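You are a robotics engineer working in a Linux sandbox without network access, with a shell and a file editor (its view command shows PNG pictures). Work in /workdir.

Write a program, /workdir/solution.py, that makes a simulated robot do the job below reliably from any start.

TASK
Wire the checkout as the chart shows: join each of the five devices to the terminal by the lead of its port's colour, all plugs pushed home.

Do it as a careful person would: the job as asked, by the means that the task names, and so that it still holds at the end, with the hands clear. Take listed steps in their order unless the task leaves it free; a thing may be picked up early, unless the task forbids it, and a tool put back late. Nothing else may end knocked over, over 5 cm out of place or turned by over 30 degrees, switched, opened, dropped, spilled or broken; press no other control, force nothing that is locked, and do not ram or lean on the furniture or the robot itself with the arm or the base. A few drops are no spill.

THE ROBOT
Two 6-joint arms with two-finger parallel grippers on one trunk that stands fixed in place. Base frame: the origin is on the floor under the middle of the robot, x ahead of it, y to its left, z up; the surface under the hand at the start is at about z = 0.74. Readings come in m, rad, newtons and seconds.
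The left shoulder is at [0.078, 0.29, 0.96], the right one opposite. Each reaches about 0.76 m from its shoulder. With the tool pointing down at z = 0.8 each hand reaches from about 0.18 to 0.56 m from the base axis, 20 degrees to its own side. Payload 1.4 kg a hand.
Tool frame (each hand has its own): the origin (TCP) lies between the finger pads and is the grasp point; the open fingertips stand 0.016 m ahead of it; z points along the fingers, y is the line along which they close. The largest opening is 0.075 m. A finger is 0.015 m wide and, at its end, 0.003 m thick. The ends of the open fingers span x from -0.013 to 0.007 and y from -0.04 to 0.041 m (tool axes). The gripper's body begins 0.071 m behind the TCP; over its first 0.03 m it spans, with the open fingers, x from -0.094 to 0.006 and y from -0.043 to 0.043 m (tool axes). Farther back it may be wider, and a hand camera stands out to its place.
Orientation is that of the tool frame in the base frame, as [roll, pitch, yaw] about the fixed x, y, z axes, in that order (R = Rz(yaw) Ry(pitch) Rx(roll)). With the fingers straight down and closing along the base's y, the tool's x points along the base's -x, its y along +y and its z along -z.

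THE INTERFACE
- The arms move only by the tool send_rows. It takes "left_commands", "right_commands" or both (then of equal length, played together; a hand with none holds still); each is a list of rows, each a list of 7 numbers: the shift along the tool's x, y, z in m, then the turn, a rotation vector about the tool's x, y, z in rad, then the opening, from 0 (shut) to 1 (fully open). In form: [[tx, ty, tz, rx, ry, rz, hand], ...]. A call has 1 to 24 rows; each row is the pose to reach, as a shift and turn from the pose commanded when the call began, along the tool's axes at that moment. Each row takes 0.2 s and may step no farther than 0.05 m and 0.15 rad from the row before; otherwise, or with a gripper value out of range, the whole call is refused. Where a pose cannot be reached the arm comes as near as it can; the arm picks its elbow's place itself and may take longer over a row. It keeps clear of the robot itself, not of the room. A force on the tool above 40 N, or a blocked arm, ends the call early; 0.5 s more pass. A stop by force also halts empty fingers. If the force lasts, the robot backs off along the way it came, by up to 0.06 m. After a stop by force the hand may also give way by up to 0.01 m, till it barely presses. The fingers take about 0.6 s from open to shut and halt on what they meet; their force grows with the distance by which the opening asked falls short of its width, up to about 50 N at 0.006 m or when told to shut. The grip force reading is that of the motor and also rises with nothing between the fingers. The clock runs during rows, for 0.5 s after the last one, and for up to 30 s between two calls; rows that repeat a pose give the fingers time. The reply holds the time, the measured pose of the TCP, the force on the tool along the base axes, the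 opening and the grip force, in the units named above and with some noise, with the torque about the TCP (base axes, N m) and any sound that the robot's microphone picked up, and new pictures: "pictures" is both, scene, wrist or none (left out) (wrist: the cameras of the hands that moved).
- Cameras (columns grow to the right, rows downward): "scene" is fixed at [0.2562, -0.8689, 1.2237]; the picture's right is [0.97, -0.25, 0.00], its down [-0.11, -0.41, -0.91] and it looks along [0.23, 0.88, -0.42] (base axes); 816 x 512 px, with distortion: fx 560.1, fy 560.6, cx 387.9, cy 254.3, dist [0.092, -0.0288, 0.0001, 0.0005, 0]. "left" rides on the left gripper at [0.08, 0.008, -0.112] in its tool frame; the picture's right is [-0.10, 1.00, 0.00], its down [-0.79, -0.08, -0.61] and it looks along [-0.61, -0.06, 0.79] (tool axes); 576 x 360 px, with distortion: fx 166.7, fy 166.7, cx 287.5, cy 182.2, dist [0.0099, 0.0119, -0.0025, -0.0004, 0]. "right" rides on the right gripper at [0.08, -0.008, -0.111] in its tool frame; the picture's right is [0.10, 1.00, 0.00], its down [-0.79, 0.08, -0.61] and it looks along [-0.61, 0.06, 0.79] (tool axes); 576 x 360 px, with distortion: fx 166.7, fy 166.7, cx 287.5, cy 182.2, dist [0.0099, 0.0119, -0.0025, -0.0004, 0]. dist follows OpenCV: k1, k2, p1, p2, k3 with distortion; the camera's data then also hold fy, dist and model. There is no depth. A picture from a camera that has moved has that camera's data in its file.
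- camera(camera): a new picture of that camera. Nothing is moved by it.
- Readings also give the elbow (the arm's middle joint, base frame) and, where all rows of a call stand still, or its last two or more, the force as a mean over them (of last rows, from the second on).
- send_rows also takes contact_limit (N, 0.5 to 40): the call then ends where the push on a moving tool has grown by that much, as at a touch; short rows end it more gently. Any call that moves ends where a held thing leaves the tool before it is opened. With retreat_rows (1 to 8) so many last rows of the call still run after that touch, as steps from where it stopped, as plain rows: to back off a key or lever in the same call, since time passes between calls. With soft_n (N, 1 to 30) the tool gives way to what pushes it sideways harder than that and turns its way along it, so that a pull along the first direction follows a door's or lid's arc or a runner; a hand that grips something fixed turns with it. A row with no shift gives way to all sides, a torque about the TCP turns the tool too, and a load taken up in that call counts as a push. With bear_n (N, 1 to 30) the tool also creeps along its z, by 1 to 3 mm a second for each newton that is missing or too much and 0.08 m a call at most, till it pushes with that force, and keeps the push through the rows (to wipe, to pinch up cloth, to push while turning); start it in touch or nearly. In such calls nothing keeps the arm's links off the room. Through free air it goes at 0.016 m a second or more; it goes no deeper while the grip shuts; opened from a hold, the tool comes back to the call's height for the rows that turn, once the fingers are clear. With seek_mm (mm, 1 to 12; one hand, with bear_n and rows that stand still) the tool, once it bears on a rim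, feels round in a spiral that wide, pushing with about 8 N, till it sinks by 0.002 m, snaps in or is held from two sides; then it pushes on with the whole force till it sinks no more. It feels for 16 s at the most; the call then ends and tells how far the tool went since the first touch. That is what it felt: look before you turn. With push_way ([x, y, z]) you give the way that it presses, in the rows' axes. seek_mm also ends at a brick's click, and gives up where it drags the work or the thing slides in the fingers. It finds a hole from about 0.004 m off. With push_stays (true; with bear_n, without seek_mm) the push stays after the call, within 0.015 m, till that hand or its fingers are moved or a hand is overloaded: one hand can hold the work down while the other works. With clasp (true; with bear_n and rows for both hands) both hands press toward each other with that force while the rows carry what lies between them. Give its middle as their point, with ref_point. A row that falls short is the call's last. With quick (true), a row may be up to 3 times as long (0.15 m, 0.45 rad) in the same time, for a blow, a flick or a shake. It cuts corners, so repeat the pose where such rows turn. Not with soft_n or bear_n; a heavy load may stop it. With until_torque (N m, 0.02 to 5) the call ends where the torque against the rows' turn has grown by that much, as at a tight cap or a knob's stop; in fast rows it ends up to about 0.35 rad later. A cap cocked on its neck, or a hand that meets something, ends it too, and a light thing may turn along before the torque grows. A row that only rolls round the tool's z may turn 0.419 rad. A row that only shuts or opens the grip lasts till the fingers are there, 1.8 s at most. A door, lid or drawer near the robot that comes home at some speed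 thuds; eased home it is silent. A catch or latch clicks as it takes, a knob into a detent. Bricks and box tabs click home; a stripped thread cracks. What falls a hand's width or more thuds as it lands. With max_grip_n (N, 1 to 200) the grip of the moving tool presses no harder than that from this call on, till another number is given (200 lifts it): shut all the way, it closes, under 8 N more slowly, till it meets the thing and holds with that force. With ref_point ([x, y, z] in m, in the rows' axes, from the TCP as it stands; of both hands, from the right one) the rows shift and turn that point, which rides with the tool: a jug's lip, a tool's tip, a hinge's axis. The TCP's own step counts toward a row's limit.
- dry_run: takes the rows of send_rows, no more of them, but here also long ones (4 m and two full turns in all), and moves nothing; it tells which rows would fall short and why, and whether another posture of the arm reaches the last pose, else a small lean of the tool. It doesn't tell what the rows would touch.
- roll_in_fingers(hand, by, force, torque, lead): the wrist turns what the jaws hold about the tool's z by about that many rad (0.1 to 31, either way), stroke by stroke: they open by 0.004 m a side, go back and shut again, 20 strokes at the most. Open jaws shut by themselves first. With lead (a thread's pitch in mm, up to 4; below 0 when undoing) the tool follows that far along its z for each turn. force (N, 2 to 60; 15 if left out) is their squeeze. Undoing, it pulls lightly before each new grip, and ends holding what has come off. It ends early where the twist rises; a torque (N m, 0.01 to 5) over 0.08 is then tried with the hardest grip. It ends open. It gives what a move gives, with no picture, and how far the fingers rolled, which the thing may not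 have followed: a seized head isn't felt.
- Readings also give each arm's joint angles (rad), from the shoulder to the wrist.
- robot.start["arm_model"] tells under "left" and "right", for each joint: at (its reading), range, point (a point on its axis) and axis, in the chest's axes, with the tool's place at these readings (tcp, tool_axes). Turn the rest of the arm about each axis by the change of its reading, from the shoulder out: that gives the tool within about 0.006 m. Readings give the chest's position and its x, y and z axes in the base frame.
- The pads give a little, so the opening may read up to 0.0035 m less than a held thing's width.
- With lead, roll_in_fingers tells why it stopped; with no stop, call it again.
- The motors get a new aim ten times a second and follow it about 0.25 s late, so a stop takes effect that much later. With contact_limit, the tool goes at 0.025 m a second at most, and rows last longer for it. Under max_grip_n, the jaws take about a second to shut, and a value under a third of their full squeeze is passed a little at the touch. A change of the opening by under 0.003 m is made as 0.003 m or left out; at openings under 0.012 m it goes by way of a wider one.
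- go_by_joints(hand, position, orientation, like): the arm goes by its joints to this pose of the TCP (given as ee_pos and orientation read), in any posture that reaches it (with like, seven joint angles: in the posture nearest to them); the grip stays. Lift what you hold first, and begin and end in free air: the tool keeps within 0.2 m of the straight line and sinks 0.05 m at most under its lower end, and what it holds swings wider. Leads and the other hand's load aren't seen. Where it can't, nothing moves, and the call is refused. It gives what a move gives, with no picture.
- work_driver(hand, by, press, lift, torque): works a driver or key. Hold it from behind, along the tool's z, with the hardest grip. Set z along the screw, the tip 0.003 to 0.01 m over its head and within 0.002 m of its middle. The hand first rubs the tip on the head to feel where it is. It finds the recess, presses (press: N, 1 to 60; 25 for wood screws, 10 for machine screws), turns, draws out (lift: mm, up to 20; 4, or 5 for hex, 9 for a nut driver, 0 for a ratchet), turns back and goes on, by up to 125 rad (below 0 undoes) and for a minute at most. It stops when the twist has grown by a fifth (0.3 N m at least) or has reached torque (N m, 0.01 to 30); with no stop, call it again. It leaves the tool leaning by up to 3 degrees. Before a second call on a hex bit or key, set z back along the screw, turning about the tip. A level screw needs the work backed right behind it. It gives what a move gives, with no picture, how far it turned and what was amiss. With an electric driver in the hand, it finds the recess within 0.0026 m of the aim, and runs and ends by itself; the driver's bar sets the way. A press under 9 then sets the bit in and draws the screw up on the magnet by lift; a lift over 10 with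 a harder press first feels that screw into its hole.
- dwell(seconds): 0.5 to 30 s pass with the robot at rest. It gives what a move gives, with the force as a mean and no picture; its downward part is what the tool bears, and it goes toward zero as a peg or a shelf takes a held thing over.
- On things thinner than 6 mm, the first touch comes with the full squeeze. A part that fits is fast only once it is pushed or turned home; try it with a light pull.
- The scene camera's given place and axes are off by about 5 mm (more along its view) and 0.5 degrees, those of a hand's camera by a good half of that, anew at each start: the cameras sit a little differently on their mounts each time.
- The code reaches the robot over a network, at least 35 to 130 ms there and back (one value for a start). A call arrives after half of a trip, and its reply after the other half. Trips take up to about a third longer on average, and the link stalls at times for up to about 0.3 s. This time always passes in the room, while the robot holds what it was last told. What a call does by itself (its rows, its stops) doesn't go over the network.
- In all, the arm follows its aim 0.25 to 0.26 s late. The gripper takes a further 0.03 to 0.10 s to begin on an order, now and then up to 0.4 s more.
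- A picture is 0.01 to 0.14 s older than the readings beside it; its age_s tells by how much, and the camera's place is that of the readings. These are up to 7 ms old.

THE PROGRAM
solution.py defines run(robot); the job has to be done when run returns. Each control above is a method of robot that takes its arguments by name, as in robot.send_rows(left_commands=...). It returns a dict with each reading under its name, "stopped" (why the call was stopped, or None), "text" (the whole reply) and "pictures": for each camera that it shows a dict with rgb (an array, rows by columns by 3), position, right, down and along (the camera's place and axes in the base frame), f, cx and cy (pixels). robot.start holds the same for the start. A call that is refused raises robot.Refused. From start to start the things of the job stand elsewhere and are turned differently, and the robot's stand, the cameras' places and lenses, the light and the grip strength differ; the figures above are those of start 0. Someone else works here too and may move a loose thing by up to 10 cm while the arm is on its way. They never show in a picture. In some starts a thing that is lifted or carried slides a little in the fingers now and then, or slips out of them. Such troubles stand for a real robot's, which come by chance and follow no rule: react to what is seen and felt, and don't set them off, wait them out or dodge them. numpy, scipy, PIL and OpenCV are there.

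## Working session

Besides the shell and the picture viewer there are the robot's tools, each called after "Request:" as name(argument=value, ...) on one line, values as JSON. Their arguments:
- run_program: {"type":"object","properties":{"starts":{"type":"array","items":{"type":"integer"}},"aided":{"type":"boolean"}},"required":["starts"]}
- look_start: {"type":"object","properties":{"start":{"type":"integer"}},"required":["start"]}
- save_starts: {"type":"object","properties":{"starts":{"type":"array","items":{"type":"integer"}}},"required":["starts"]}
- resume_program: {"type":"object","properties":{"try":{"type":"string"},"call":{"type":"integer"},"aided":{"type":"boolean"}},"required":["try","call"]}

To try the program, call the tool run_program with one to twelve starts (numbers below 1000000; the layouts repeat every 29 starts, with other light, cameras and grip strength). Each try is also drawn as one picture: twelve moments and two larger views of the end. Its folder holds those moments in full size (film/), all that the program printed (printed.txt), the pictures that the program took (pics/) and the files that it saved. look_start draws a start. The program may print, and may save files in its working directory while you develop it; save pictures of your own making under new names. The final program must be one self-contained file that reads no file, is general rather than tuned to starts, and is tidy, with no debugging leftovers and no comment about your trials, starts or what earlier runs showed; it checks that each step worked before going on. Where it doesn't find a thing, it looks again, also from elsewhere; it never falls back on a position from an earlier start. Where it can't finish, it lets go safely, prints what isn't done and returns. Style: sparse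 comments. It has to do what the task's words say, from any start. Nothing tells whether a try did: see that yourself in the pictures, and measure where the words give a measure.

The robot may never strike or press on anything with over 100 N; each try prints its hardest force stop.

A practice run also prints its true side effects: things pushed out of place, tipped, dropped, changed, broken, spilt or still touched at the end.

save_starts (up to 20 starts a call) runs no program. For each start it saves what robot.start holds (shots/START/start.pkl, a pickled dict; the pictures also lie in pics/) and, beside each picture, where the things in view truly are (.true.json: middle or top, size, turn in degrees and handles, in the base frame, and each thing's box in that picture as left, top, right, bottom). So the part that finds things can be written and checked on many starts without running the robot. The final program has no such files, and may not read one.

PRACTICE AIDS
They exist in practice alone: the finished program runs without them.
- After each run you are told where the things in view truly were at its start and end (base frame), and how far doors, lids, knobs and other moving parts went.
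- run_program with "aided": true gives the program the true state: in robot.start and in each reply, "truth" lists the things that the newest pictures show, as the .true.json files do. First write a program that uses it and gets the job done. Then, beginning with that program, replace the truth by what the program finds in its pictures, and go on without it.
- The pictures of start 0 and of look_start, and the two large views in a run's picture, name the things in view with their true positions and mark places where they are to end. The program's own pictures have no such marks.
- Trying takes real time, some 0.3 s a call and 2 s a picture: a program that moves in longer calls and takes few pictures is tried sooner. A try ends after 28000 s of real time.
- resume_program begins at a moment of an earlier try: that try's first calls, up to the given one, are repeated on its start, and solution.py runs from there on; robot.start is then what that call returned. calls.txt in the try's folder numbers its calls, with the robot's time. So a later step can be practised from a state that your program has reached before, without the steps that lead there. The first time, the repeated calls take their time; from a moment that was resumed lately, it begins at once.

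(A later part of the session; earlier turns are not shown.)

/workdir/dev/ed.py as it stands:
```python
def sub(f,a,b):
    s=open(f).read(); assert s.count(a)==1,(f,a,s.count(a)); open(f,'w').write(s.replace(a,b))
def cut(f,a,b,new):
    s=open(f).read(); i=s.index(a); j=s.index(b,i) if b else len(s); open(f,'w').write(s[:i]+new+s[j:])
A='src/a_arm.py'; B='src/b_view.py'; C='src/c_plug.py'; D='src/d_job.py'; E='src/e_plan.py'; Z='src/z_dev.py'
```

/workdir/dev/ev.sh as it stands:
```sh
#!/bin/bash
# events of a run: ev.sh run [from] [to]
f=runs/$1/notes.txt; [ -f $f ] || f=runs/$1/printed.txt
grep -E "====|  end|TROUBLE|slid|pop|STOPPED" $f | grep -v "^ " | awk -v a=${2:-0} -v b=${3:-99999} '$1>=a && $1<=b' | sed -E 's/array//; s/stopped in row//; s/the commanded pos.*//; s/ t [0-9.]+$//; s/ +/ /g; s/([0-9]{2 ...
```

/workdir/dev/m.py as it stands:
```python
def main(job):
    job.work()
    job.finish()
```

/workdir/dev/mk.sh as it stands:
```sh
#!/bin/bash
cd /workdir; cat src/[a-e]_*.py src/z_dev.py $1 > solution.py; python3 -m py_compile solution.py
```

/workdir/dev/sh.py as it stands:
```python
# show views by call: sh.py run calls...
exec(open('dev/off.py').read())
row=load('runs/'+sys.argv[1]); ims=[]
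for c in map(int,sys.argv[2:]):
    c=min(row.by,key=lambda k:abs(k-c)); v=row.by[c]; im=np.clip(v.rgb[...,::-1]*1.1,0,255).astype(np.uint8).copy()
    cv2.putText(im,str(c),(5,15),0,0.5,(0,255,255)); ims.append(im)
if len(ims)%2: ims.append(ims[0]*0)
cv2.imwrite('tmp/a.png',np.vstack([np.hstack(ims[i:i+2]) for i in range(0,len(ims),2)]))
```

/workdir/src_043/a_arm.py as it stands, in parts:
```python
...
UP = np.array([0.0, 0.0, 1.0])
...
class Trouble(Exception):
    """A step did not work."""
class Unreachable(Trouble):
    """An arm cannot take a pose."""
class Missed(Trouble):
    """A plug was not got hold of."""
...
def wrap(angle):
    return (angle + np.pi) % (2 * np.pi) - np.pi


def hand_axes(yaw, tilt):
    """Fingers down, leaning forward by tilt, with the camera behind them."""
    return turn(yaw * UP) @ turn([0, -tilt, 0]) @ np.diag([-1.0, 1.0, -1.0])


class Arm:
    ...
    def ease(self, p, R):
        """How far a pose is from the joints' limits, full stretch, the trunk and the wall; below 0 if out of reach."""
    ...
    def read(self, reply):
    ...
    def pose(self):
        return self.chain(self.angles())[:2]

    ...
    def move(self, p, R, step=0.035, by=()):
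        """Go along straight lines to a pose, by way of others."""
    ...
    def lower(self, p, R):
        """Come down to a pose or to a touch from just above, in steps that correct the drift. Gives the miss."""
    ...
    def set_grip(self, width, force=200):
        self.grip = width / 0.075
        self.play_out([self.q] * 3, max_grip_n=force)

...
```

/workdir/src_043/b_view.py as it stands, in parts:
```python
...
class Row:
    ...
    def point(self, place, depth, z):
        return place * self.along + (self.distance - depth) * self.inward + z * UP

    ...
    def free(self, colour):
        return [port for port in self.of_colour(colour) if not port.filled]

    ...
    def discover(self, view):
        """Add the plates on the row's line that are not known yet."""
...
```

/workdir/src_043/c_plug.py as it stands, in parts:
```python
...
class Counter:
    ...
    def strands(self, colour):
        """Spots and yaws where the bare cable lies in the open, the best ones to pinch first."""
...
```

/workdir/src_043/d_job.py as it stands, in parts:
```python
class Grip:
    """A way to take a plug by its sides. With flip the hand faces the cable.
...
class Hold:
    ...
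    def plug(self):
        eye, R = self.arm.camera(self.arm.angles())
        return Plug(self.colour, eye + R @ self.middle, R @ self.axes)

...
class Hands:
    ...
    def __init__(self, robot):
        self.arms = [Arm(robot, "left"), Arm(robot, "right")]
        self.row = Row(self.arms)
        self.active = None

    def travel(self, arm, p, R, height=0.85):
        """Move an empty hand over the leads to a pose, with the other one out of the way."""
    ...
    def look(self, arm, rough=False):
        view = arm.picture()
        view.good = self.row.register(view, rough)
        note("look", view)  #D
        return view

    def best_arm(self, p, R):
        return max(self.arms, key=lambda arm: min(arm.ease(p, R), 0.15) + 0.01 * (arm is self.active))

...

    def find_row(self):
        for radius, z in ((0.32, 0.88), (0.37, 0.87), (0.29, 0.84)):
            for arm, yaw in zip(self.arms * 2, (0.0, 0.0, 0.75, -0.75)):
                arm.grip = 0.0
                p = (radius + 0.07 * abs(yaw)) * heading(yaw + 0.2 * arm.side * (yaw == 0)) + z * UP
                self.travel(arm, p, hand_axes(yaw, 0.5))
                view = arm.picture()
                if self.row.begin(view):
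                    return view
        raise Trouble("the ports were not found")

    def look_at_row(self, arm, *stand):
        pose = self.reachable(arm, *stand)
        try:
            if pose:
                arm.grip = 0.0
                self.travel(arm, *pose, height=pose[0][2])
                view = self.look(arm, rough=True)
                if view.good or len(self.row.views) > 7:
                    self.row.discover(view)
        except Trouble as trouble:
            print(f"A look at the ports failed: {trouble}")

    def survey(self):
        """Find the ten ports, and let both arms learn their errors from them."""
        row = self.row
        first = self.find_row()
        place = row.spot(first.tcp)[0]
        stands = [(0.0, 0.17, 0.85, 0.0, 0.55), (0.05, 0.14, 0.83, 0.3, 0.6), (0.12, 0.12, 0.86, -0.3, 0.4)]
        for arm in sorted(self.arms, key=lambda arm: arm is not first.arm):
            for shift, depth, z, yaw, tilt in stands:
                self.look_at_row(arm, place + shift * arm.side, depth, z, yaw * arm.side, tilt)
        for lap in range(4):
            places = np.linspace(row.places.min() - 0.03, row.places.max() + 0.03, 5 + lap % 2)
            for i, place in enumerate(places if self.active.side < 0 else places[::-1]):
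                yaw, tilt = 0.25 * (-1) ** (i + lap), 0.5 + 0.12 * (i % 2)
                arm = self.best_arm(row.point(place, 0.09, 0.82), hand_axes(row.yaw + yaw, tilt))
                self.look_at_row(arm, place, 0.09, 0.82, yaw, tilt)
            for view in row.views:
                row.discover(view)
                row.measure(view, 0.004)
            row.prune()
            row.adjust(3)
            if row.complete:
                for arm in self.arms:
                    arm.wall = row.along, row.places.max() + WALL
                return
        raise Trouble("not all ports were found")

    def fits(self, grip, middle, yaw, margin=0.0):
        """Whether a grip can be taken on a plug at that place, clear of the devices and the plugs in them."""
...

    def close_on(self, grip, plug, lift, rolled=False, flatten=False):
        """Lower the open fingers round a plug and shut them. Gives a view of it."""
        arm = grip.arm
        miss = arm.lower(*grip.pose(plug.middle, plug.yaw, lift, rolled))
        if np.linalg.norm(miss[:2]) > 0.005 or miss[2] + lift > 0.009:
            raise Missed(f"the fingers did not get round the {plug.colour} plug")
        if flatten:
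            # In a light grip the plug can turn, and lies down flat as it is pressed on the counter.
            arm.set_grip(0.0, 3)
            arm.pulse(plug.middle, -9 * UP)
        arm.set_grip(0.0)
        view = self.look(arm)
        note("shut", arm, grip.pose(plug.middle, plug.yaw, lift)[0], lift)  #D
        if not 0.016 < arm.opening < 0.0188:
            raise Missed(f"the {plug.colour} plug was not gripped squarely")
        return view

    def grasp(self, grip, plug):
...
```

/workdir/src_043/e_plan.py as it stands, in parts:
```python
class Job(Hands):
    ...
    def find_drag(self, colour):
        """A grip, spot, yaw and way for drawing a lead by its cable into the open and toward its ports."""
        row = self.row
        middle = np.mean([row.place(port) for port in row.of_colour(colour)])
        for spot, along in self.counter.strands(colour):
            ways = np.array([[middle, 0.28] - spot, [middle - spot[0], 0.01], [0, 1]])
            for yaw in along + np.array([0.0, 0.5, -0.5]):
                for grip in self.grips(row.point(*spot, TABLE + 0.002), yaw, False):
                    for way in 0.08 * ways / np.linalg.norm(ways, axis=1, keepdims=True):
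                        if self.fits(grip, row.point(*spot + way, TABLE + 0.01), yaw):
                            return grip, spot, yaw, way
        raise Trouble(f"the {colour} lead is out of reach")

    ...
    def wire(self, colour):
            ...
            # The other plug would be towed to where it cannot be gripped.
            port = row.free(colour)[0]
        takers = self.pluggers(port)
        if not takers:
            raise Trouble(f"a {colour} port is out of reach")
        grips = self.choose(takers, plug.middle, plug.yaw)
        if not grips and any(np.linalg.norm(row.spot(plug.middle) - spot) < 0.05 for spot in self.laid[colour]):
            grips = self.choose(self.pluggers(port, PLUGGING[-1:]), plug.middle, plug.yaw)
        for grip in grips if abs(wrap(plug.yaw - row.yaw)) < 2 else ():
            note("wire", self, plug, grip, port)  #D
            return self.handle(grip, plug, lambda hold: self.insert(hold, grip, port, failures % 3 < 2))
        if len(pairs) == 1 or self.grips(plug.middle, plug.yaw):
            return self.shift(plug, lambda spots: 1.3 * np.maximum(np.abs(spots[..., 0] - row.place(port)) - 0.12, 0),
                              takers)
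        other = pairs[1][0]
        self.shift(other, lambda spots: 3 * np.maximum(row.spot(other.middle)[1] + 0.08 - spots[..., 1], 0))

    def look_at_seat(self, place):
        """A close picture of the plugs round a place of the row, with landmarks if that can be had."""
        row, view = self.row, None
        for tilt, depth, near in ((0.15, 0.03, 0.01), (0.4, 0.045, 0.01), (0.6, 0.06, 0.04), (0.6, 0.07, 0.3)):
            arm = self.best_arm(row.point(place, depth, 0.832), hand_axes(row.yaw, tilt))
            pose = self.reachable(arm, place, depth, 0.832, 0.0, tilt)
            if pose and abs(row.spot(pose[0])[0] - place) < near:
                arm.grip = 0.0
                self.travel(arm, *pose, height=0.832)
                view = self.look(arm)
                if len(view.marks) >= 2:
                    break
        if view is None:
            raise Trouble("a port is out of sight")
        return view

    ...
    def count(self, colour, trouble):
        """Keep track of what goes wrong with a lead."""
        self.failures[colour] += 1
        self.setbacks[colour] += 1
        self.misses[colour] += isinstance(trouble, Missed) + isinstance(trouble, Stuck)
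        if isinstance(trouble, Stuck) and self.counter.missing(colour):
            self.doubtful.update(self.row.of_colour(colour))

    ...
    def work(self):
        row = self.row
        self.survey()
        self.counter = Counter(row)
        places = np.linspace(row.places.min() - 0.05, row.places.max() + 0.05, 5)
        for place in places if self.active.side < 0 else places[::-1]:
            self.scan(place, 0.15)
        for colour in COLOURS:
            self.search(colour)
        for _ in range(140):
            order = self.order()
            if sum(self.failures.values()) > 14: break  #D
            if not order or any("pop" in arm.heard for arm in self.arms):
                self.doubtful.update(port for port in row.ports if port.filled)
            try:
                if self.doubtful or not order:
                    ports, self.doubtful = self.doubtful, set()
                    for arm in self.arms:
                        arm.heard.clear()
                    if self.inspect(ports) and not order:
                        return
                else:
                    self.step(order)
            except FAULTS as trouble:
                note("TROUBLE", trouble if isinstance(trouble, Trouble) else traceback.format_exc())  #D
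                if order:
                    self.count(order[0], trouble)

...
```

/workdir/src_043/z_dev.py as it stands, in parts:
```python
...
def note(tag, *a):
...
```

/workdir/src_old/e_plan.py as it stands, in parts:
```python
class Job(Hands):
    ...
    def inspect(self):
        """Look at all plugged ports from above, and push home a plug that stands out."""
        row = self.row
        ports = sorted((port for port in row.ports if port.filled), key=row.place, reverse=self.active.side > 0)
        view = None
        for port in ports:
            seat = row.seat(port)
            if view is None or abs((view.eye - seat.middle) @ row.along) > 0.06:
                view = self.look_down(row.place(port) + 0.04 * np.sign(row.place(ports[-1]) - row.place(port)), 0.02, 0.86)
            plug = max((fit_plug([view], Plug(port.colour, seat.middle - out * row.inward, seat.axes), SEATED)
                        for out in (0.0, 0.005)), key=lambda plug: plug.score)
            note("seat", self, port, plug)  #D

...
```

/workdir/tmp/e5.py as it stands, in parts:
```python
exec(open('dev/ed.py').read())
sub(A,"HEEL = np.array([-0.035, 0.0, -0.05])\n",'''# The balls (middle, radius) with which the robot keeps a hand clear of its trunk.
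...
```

View /workdir/tmp/a.png

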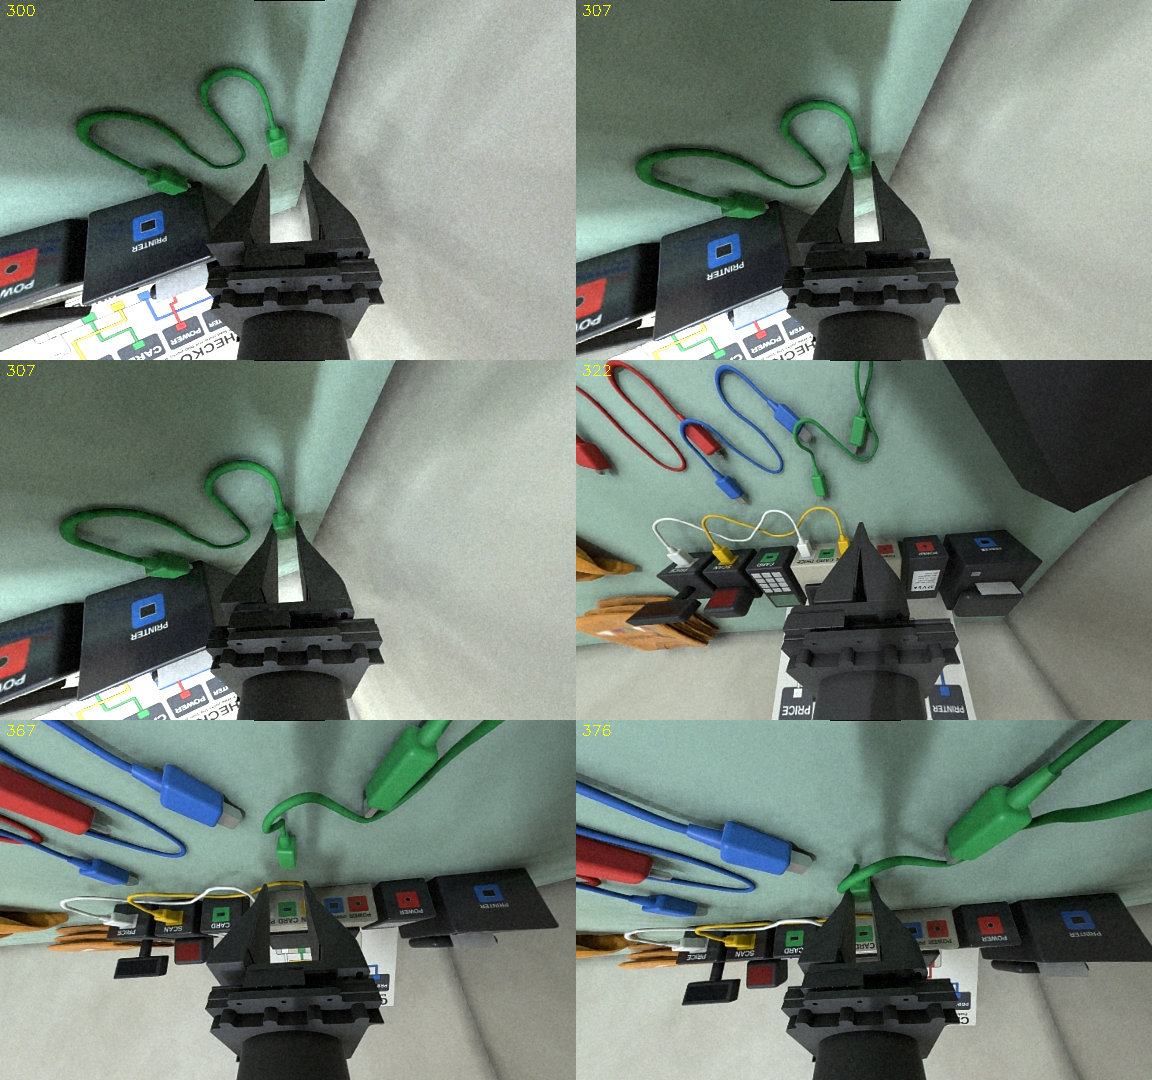

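```bash
cd /workdir && sed -n '/^359 /,/^369 /p' runs/043_start111/notes.txt | cut -c1-170 | head -20; sed -n '/^859 /,/^883 /p' runs/043_start111/notes.txt | cut -c1-190 | head -30; cat dev/c1.py; python3 dev/c1.py 043_start111 858 874 | cut -c1-200; python3 dev/sh.py 043_start111 359 364 859 862 865 876
```

```text
359 look left 4 [ 0.1 -0.  -0.2 -0.5 -0.3 -1. ]
359 plugs r:(-235 147 18),(-385 175 -46) b:(-198 181 43),(-134 234 22) g:(-112 127 50),(-105 195 -14) y: w:
359 ==== wire green [-112.  127.] 50 left 0.23  -> -202.0 t 438.8
362 look left 3 [ 0.3 -0.2 -0.3 -0.2 -1.  -0.8]
364 look left 2 [ 0.2 -0.  -0.4 -0.3 -0.3 -0.7]
364 low [0.3593 0.217  0.7491] 104.3 0.42
364 trouble <run_path>.Unreachable: the left arm cannot reach that far
367 TROUBLE the left arm cannot reach that far
369 look left 7 [ 0.   0.  -0.1 -0.1  0.3 -0. ]
859 look left 4 [ 0.  -0.  -0.2 -0.3  0.5 -0.7]
859 plugs r: b: g:(-186 56 -46) y: w:
859 ==== wire green [-186.    55.7] -46 left 0.6  -> -203.4 t 1027.2
862 look left 1 [ 0.1 -0.  -0.3 -0.3 -0.6  0.1]
864 look left 1 [ 0.1 -0.1 -0.4 -0.4 -0.6 -0.1]
864 low [0.4641 0.2137 0.7491] 11.8 0.48
870   STOPPED stopped in row 2 (left hand): the force on the tool passed its limit a
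870 trouble <run_path>.Trouble: the left arm was stopped: stopped in row 2 (left hand): the force on the tool passed its limit at 54 N (the readings are from after the stop); the commanded p
873 TROUBLE the left arm was stopped: stopped in row 2 (left hand): the force on the tool passed its limit at 54 N (the readings are from after the stop); the commanded pose is now the measu
875 look left 5 [-0.3 -0.1 -0.2 -0.6  0.2  0.6]
875 plugs r: b: g: y: w:
877 look left 2 [-0.1  0.2  0.2 -0.5 -0.4  0. ]
877 plugs r: b: g: y: w:
879 look left 0 [0. 0. 0. 0. 0. 0.]
879 plugs r: b: g: y: w:
881 look left 8 [ 0.8  0.1 -0.1 -0.3 -3.3  0. ]
881 plugs r: b: g: y: w:
883 look left 6 [ 0.2 -0.   0.2  0.9  0.6 -1. ]
# calls: c1.py run from to
exec(open('dev/off.py').read())
row=load('runs/'+sys.argv[1])
for r in row.log[1:]:
    if int(sys.argv[2])<=r['call']<=int(sys.argv[3]) and 'args' in r:
        s='left' if 'left_commands' in r['args'] else 'right'
        rows=r['args'][s+'_commands']
        print(r['call'],s[0],len(rows),np.round(rows[-1],3),'|',np.round(r[s+'_ee_pos'],3),np.round(r[s+'_joint angles'],2),np.round(r[s+'_force']),r[s+'_opening'],(r['stopped'] or '')[:50])
858 l 6 [ 0.059 -0.026 -0.079  0.017  0.584  0.013  0.   ] | [0.363 0.21  0.896] [0.18 0.31 0.   1.8  1.03 1.58 0.94] [-4.  3. -1.] 0.0 
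859 l 1 [0. 0. 0. 0. 0. 0. 0.] | [0.363 0.21  0.896] [0.18 0.31 0.   1.8  1.03 1.58 0.94] [-4.  1. -2.] 0.0 
860 l 10 [-0.057 -0.063  0.048  0.23  -0.548  0.77   0.427] | [0.452 0.204 0.848] [0.28 0.31 0.   2.07 0.2  1.72 0.22] [ 5. -2.  1.] 0.032 
861 l 1 [ 0.015  0.002  0.017 -0.004 -0.004  0.016  0.427] | [0.448 0.205 0.829] [0.28 0.34 0.   2.13 0.11 1.72 0.21] [0. 1. 2.] 0.032 
862 l 1 [0.    0.    0.    0.    0.    0.    0.427] | [0.448 0.205 0.829] [0.28 0.34 0.   2.13 0.11 1.72 0.21] [0. 1. 2.] 0.032 
863 l 2 [ 0.022  0.     0.035 -0.124  0.007 -0.162  0.427] | [0.45  0.205 0.788] [0.31 0.47 0.   2.14 0.01 1.84 0.39] [2. 0. 2.] 0.032 
864 l 1 [0.    0.    0.    0.    0.    0.    0.427] | [0.45  0.205 0.788] [0.31 0.47 0.   2.14 0.01 1.84 0.39] [0. 0. 3.] 0.032 
865 l 1 [ 0.004  0.     0.006 -0.002  0.004 -0.009  0.427] | [0.448 0.206 0.78 ] [ 0.31  0.49  0.    2.14 -0.    1.84  0.39] [-1.  0.  3.] 0.032 
866 l 1 [ 0.002 -0.     0.006  0.    -0.006 -0.009  0.427] | [0.45  0.206 0.774] [ 0.31  0.51  0.    2.14 -0.03  1.85  0.4 ] [0. 1. 3.] 0.032 
867 l 1 [ 0.004  0.001  0.005  0.001 -0.001  0.001  0.427] | [0.45  0.205 0.769] [ 0.31  0.53  0.    2.15 -0.06  1.85  0.4 ] [0. 0. 3.] 0.032 
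868 l 1 [ 0.003  0.001  0.004 -0.001  0.003  0.003  0.427] | [0.45  0.206 0.764] [ 0.31  0.54  0.    2.15 -0.08  1.85  0.4 ] [ 2. -1.  2.] 0.032 
869 l 1 [ 0.002  0.001  0.003 -0.002  0.005  0.004  0.427] | [0.45  0.206 0.76 ] [ 0.31  0.56  0.    2.15 -0.09  1.85  0.4 ] [-0.  0.  3.] 0.032 
870 l 3 [-0.006 -0.003 -0.005  0.01  -0.015 -0.007  0.   ] | [0.461 0.201 0.775] [ 0.31  0.52  0.    2.14 -0.09  1.84  0.4 ] [ 1. -1.  3.] 0.0144 stopped in row 2 (left hand): the force on the too
871 l 3 [0.   0.   0.   0.   0.   0.   0.36] | [0.46  0.202 0.773] [ 0.31  0.53  0.    2.14 -0.09  1.84  0.4 ] [-2.  0.  4.] 0.0272 
872 l 4 [-0.017 -0.    -0.025  0.    -0.    -0.     0.36 ] | [0.447 0.206 0.786] [0.31 0.47 0.   2.13 0.03 1.84 0.4 ] [-0.  0. -3.] 0.0272 
873 l 2 [-0.03   0.001 -0.048 -0.002  0.004  0.001  0.36 ] | [0.448 0.207 0.843] [0.3  0.33 0.   2.06 0.24 1.84 0.4 ] [-0.  0. -4.] 0.0272 
874 l 8 [ 0.011 -0.036 -0.064 -0.165  0.573 -0.579  0.   ] | [0.412 0.161 0.897] [0.28 0.53 0.   1.48 1.14 1.58 1.04] [-8.  2. -1.] 0.0 
```

View /workdir/tmp/a.png

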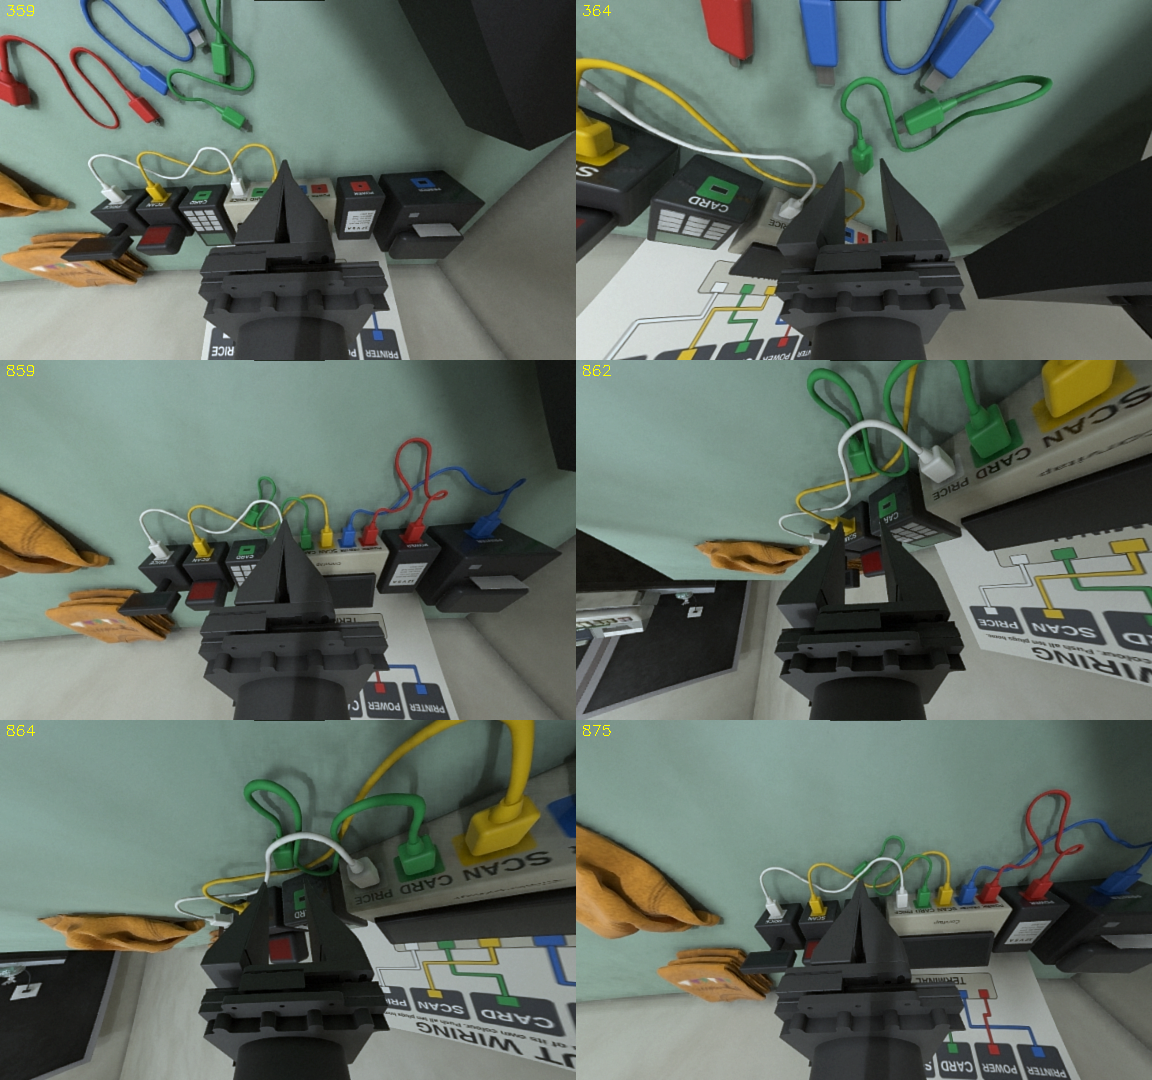

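```bash
cd /workdir && cat > tmp/p.py <<'EOF'
exec(open('dev/ed.py').read())
# one helper for stands
cut(D,'    def best_arm(self','    def find_row(self','''    def stand(self, arms, place, depth, z, yaw, tilt, leeway=0.3):
        """An arm and its pose in front of the row, at that place or as near to it as can be reached."""
        R = hand_axes(self.row.yaw + yaw, tilt)
        for shift in sorted(np.arange(-leeway, leeway + 0.01, 0.03), key=abs):
            p = self.row.point(place + shift, depth, z)
            arm = max(arms, key=lambda arm: min(arm.ease(p, R), 0.15) + 0.01 * (arm is self.active))
            if arm.ease(p, R) > 0.04:
                return arm, p, R
        return None

    def look_from(self, arm, p, R, height=0.85, rough=False):
        arm.grip = 0.0
        self.travel(arm, p, R, height)
        return self.look(arm, rough)

    def look_down(self, place, depth):
        """A picture of the counter round a spot, from as nearly above it as an arm can get."""
        for tilt, back, leeway in ((0.0, -0.01, 0), (0.0, -0.06, 0), (0.25, -0.01, 0), (0.25, 0.05, 0.3)):
            stand = self.stand(self.arms, place, depth + back, 0.89, 0.0, tilt, leeway)
            if stand:
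                return self.look_from(*stand)
        raise Unreachable("a part of the counter is out of sight")

''')
cut(D,'    def look_at_row(self','    def survey(self','''    def look_at_row(self, arms, place, depth, z, yaw, tilt):
        stand = self.stand(arms, place, depth, z, yaw, tilt)
        try:
            view = stand and self.look_from(*stand, z, rough=True)
            if view and (view.good or len(self.row.views) > 7):
                self.row.discover(view)
        except Trouble as trouble:
            print(f"A look at the ports failed: {trouble}")

''')
sub(D,'self.look_at_row(arm, place + shift','self.look_at_row([arm], place + shift')
sub(D,'''                yaw, tilt = 0.25 * (-1) ** (i + lap), 0.5 + 0.12 * (i % 2)
                arm = self.best_arm(row.point(place, 0.09, 0.82), hand_axes(row.yaw + yaw, tilt))
                self.look_at_row(arm, place, 0.09, 0.82, yaw, tilt)
''','''                self.look_at_row(self.arms, place, 0.09, 0.82, 0.25 * (-1) ** (i + lap), 0.5 + 0.12 * (i % 2))
''')
cut(E,'        row, view = self.row, None\n        for tilt, depth, near','        if view is None:\n            raise','''        view = None
        for tilt, depth, leeway in ((0.15, 0.03, 0), (0.4, 0.045, 0), (0.6, 0.06, 0.03), (0.6, 0.07, 0.3)):
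            stand = self.stand(self.arms, place, depth, 0.832, 0.0, tilt, leeway)
            if stand:
                view = self.look_from(*stand, 0.832)
                if len(view.marks) >= 2:
                    break
''')
# roll over
sub(D,'''        self.active = None

''','''        self.active, self.roll_way = None, 1

''')
sub(D,'''        if not 0.016 < arm.opening < 0.0188:
            raise Missed(f"the {plug.colour} plug was not gripped squarely")
        return view
''','''        if 0.0142 < arm.opening < 0.016 and not seated:
            self.roll_over(grip, plug)
            raise Missed(f"the {plug.colour} plug stood on its side")
        if not 0.016 < arm.opening < 0.0188:
            raise Missed(f"the {plug.colour} plug was not gripped squarely")
        return view

    def roll_over(self, grip, plug):
        """Lay a plug flat that is held by its top and bottom. The two ways take turns, as the cable may resist one."""
        arm, middle = grip.arm, plug.middle + 0.004 * UP
        for self.roll_way in (-self.roll_way, self.roll_way):
            leaning = Grip(arm, grip.tilt, grip.back, grip.flip, 0.95 * self.roll_way)
            p, R = leaning.pose(middle, plug.yaw)
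            if self.fits(leaning, middle, plug.yaw) and self.row.spot(p - 0.2 * R[:, 2])[1] > 0.06:
                note("==== roll", self.roll_way)  #D
                arm.move(p + 0.02 * UP, R, 0.025, [grip.pose(middle, plug.yaw, 0.02)])
                arm.lower(p, R)
                arm.set_grip(0.024)
                return arm.move(p - 0.03 * R[:, 2], R, 0.01)
''')
sub(D,'def close_on(self, grip, plug, lift, rolled=False, flatten=False):','def close_on(self, grip, plug, lift, seated=False, flatten=False):')
sub(D,'miss = arm.lower(*grip.pose(plug.middle, plug.yaw, lift, rolled))','miss = arm.lower(*grip.pose(plug.middle, plug.yaw, lift, seated))')
# drags
sub(E,'''        for spot, along in self.counter.strands(colour):
            ways = np.array([[middle, 0.28] - spot, [middle - spot[0], 0.01], [0, 1]])
''','''        outward = max(0.27 - self.counter.spots[self.counter.owner == colour, 1].max(initial=0), -0.05)
        for spot, along in self.counter.strands(colour):
            ways = np.array([[middle, 0.28] - spot, [middle - spot[0], 0.01], [0, 1]])
            ways = np.minimum(0.08 * ways / np.linalg.norm(ways, axis=1, keepdims=True), [1, outward])
''')
sub(E,'for way in 0.08 * ways / np.linalg.norm(ways, axis=1, keepdims=True):','for way in ways[np.linalg.norm(ways, axis=1) > 0.035]:')
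sub(E,'for grip in grips if abs(wrap(plug.yaw - row.yaw)) < 2 else ():','for grip in grips if abs(wrap(plug.yaw - row.yaw)) < 2.7 else ():')
sub(E,'''        self.setbacks[colour] += 1
        self.misses[colour] += isinstance(trouble, Missed) + isinstance(trouble, Stuck)''','''        self.setbacks[colour] += len(self.row.free(colour)) == 1
        self.misses[colour] += isinstance(trouble, (Missed, Unreachable)) + isinstance(trouble, Stuck)''')
sub(E,'''        for _ in range(140):
            order = self.order()
''','''        last_looks = 0
        for _ in range(140):
            order = self.order()
            last_looks += not order
            if last_looks > 8:
                raise Trouble("the plugs could not be checked")
''')
EOF
python3 tmp/p.py && grep -n "best_arm\|reachable" src/*.py | grep -v Unreach; dev/mk.sh dev/m.py
```

```text
(no output)
```

Request:
run_program(starts=[53,111], aided=true)

```text
start 53: the program ran to its end; ended at 1333 s after 1050 calls; force stops 0; side effects: none; picture: runs/044_start53/film.png
truly, at the start (base frame, m): blue lead middle [0.251, 0.365, 0.743]; blue plug middle [0.243, 0.429, 0.748], turned -49.0 degrees; blue plug middle [0.314, 0.348, 0.748], turned -49.0 degrees; red lead middle [0.331, 0.223, 0.743]; red plug middle [0.305, 0.283, 0.748], turned -34.0 degrees; red plug middle [0.395, 0.223, 0.748], turned -34.0 degrees; green lead middle [0.122, 0.524, 0.743]; green plug middle [0.102, 0.585, 0.748], turned -39.0 degrees; green plug middle [0.186, 0.517, 0.748], turned -39.0 degrees; yellow lead middle [0.481, -0.008, 0.743]; yellow plug middle [0.499, 0.053, 0.748], turned -74.0 degrees; yellow plug middle [0.528, -0.051, 0.748], turned -74.0 degrees; white lead middle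 [0.483, 0.141, 0.743]; white plug middle [0.454, 0.199, 0.748], turned -29.0 degrees; white plug middle [0.549, 0.147, 0.748], turned -29.0 degrees; orange t-shirt middle [0.756, -0.104, 0.766], its own corners (two of the hem, then the upper outer ends) [[0.749, -0.086, 0.741], [0.732, -0.151, 0.741], [0.721, -0.192, 0.745], [0.76, -0.005, 0.741]], the middle of its top edge [0.675, -0.185, 0.741], 24% lying open
truly, at the end (base frame, m): blue lead middle [0.213, 0.25, 0.748]; blue plug middle [0.291, 0.166, 0.749], turned -135.0 degrees; blue plug middle [0.178, 0.255, 0.748], turned -158.0 degrees; red lead middle [0.253, 0.361, 0.762]; red plug middle [0.344, 0.376, 0.774], turned -45.0 degrees; red plug middle [0.294, 0.426, 0.775], turned -45.0 degrees; green lead middle [0.439, 0.225, 0.777]; green plug middle [0.498, 0.222, 0.774], turned 135.0 degrees; green plug middle [0.421, 0.299, 0.774], turned 135.0 degrees; yellow lead middle [0.441, 0.21, 0.765]; yellow plug middle [0.395, 0.324, 0.774], turned -44.0 degrees; yellow plug middle [0.554, 0.166, 0.774], turned -46.0 degrees; white lead middle [0.495, 0.157, 0.766]; white plug middle [0.448, 0.275, 0.774], turned -45.0 degrees; white plug middle [0.613, 0.111, 0.774], turned -45.0 degrees; wiring chart middle [0.584, 0.541, 0.873], turned -46.0 degrees
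A look at the counter failed: the left arm was stopped: a pose was out of reach
Not wired: the blue lead.
cpu 116.91146223 FILLED 8 {'red': 1, 'blue': 12, 'green': 2, 'yellow': 0, 'white': 0}

start 111: the program ran to its end; ended at 769 s after 633 calls; force stops 0; side effects: none; picture: runs/044_start111/film.png
truly, at the start (base frame, m): blue lead middle [0.251, 0.365, 0.743]; blue plug middle [0.243, 0.429, 0.748], turned -49.0 degrees; blue plug middle [0.314, 0.348, 0.748], turned -49.0 degrees; red lead middle [0.331, 0.223, 0.743]; red plug middle [0.305, 0.283, 0.748], turned -34.0 degrees; red plug middle [0.395, 0.223, 0.748], turned -34.0 degrees; green lead middle [0.122, 0.524, 0.743]; green plug middle [0.102, 0.585, 0.748], turned -39.0 degrees; green plug middle [0.186, 0.517, 0.748], turned -39.0 degrees; yellow lead middle [0.481, -0.008, 0.743]; yellow plug middle [0.499, 0.053, 0.748], turned -74.0 degrees; yellow plug middle [0.528, -0.051, 0.748], turned -74.0 degrees; white lead middle [0.483, 0.141, 0.743]; white plug middle [0.454, 0.199, 0.748], turned -29.0 degrees; white plug middle [0.549, 0.147, 0.748], turned -29.0 degrees; wiring chart middle [0.584, 0.542, 0.873], turned -46.0 degrees
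truly, at the end (base frame, m): blue lead middle [0.241, 0.397, 0.767]; blue plug middle [0.371, 0.352, 0.774], turned -46.0 degrees; blue plug middle [0.223, 0.499, 0.774], turned -44.0 degrees; red lead middle [0.291, 0.373, 0.773]; red plug middle [0.344, 0.376, 0.774], turned -45.0 degrees; red plug middle [0.294, 0.426, 0.775], turned -45.0 degrees; green lead middle [0.438, 0.223, 0.778]; green plug middle [0.498, 0.222, 0.774], turned 135.0 degrees; green plug middle [0.42, 0.299, 0.774], turned 135.0 degrees; yellow lead middle [0.441, 0.21, 0.765]; yellow plug middle [0.395, 0.325, 0.774], turned -45.0 degrees; yellow plug middle [0.554, 0.166, 0.774], turned -45.0 degrees; white lead middle [0.495, 0.157, 0.766]; white plug middle [0.448, 0.275, 0.774], turned -45.0 degrees; white plug middle [0.613, 0.111, 0.774], turned -45.0 degrees; wiring chart middle [0.584, 0.542, 0.873], turned -46.0 degrees
All ten plugs are home.
cpu 39.143687652 FILLED 10 {'red': 0, 'blue': 0, 'green': 2, 'yellow': 0, 'white': 0}
```

```bash
cd /workdir && dev/ev.sh 044_start111 260 470; echo; dev/ev.sh 044_start53 210 | head -90
```

```text
273 shift blue [12 60] -3 left 0.6 -> (([-195, 176 ]), 0)
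299 shift green [332 35] 5 left 0.6 l -> (([-83, 112 ]), 0)
325 wire green [-89 119] 21 left 0.6 -> -204.2
328 TROUBLE the green plug is not where it was seen
331 wire green [-88 118] 23 left 0.6 -> -204.2
334 TROUBLE the green plug is not where it was seen
339 drag green left 0.0 [-0.0396 0.24 ] -2.01 [-0.0752 0.018 ]
355 wire green [-143 124] 29 left 0.6 -> -204.2
390 end [11 0.1 -0.9] [-0.7 0.1 0.1] [498 222 774] 135 90
395 shift green [-85 200] 67 right 0.6 -> (([-99, 144 ]), 0)
426 wire green [-98 142] 22 left 0.6 -> -94.4
467 end [13 0.4 0.3] [-0.4 0.1 0.4] [420 299 775] 135 88
470 wire blue [-130 199 ] 16 left 0.6 -> -22.2

243 end [12 -0. -0.4] [-0.4 0.2 0. ] [554 166 774] -45 90
246 shift red [-94 158] -11 right 0.6 -> (([-368, 176 ]), -29)
274 shift blue [13 60] -4 left 0.6 -> (([-240, 144 ]), 0)
302 shift green [333 35] 7 left 0.6 l -> (([-80, 112 ]), 0)
328 wire green [-90 104] 23 left 0.6 -> -203.3
336 TROUBLE the green plug is not where it was seen
340 wire green [-91 105] 22 left 0.6 -> -203.3
357 TROUBLE the green plug stood on its side
362 drag green left 0.0 [-0.0675 0.1748] 3.84 [-0.0489 0.062 ]
380 shift green [-145 135 ] 42 right 0.6 -> (([-144, 128 ]), 0)
408 wire green [-141 128] 16 left 0.6 -> -203.3
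441 end [10 0.2 -0.2] [-0.7 -0. -0. ] [498 222 774] 135 90
446 shift green [-102 145] 66 right 0.72 -> (([-96, 144 ]), 0)
475 wire green [-96 145] 36 left 0.23 -> -95.0
499 slid true 0 moved [-4 -0.4 -2] [0. -0. -0.] tip [-4 -0.4 -2] score 0.75 from tcp [19 -0.9 -18] pitch -0.2
499 slid true 0 moved [-2 -0.4 -4] [-0.4 -7 -1] tip [-2 -0.9 -1] score 0.85 from tcp [18 -0.4 -23 ] pitch 7.3
516 end [17 -0.5 1 ] [-0.3 -0.1 0.1] [421 299 775] 135 88
519 shift blue [-154 232] 58 right 0.6 -> (([-144, 160 ]), 0)
546 wire blue [-143 164] -1 left 0.6 -> -22.8
579 end [14 -0.2 -0.2] [-0.3 -0.5 0.6] [371 351 774] -44 90
584 wire blue [-188 121] -38 left 0.23 -> 186.3
599 slid true -7 moved [-2 -0.1 1] [-0. -0. 0.] tip [-2 -0.1 1] score 0.71 from tcp [19 -0.8 -11] pitch -0.6
599 slid true -7 moved [-3 -0.1 0.3] [-1 -16 0.5] tip [-4 0.3 8] score 0.75 from tcp [14 -0.7 -17] pitch 15.4
613 STOPPED 10 (left hand): the arm was blocked; 
614 end [4 0.1 3] [-0.9 0.7 0.2] [216 491 778] -45 82
628 STOPPED 10 (left hand): the arm was blocked; 
629 end [8 0.8 3] [-0.4 0.6 0.1] [219 495 777] -45 83
631 STOPPED short row 3 (row 3: the arm would meet the robot's body; short by 0.012 m and 0.052 rad)
632 STOPPED short row 1 (row 1: the arm would meet the robot's body; short by 0.022 m and 0.087 rad)
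633 STOPPED short row 1 (row 1: the arm would meet the robot's body; short by 0.023 m and 0.087 rad)
634 STOPPED short row 1 (row 1: the arm would meet the robot's body; short by 0.023 m and 0.087 rad)
635 STOPPED short row 1 (row 1: the arm would meet the robot's body; short by 0.023 m and 0.087 rad)
637 STOPPED short row 1 (row 1: the arm would meet the robot's body; short by 0.025 m and 0.087 rad)
638 STOPPED short row 1 (row 1: the arm would meet the robot's body; short by 0.023 m and 0.087 rad)
639 STOPPED short row 1 (row 1: the arm would meet the robot's body; short by 0.023 m and 0.087 rad)
640 STOPPED short row 1 (row 1: the arm would meet the robot's body; short by 0.023 m and 0.087 rad)
641 STOPPED short row 1 (row 1: the arm would meet the robot's body; short by 0.023 m and 0.087 rad)
642 STOPPED short row 1 (row 1: the arm would meet the robot's body; short by 0.024 m and 0.087 rad)
645 STOPPED short row 1 (row 1: the arm would meet the robot's body; short by 0.025 m and 0.087 rad)
645 TROUBLE the left arm was stopped: a pose was out of reach
660 TROUBLE no blue plug was found
677 TROUBLE the blue lead is out of reach
687 TROUBLE no blue plug was found
706 TROUBLE the blue lead is out of reach
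718 TROUBLE no blue plug was found
737 TROUBLE the blue lead is out of reach
737 wire red [-155 142] 8 left 0.6 -> 13.1
752 slid true 2 moved [-3 -0. 0.5] [-0. -0. -0.] tip [-3 -0.1 0.5] score 0.85 from tcp [6 -0.1 -9] pitch 0.2
752 slid true 2 moved [-0.2 -0.1 -0.9] [0. -2 -0.9] tip [-0.2 -0.5 -0.1] score 0.88 from tcp [8 0. -11] pitch 
772 end [11 0.2 -0.3] [-0.7 0.1 0. ] [344 376 774] -45 91
777 shift red [-82 175] -62 left 0.1 -> (([-64, 144 ]), 0)
803 wire red [-59 142] -1 left 0.23 -> 84.1
843 end [9 -0. 2] [-0.1 -0.3 0.5] [294 426 775] -45 87
848 wire blue [-23 14] 0 left 0.6 -> -23.2
861 ['heard: pop']
881 wire blue [-127 177] -22 left 0.6 -> -23.3
893 roll 1
907 STOPPED short row 2 (row 2: joint 4 at its end (1 is at the shoulder); short by 0.012 m and 0.0 rad)
907 TROUBLE the left arm was stopped: a pose was out of reach
908 STOPPED short row 1 (row 1: joint 4 at its end (1 is at the shoulder); short by 0.011 m and 0.0 rad)
914 wire blue [-121 168] -30 left 0.6 -> -23.3
926 roll 1
940 TROUBLE the blue plug stood on its side
948 wire blue [-111 164] -26 left 0.23 -> -23.3
963 TROUBLE the blue plug stood on its side
974 drag blue left 0.0 [-0.1394 0.2796] 3.28 [0.08 -0.034]
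994 shift blue [-18 249] -72 right 0.0 -> (([-192, 224 ]), -57)
998 TROUBLE the blue plug is not where it was seen
1002 shift blue [-20 249] -69 left 0.0 -> (([-64, 112 ]), 0)
1010 TROUBLE the blue plug is not where it was seen
1014 drag blue left 0.0 [-0.0687 0.236 ] 3.13 [0.0768 -0.002 ]
1030 shift blue [-96 200] -114 left 0.6 -> (([-112, 176 ]), 0)
1048 TROUBLE the blue plug stood on its side
```

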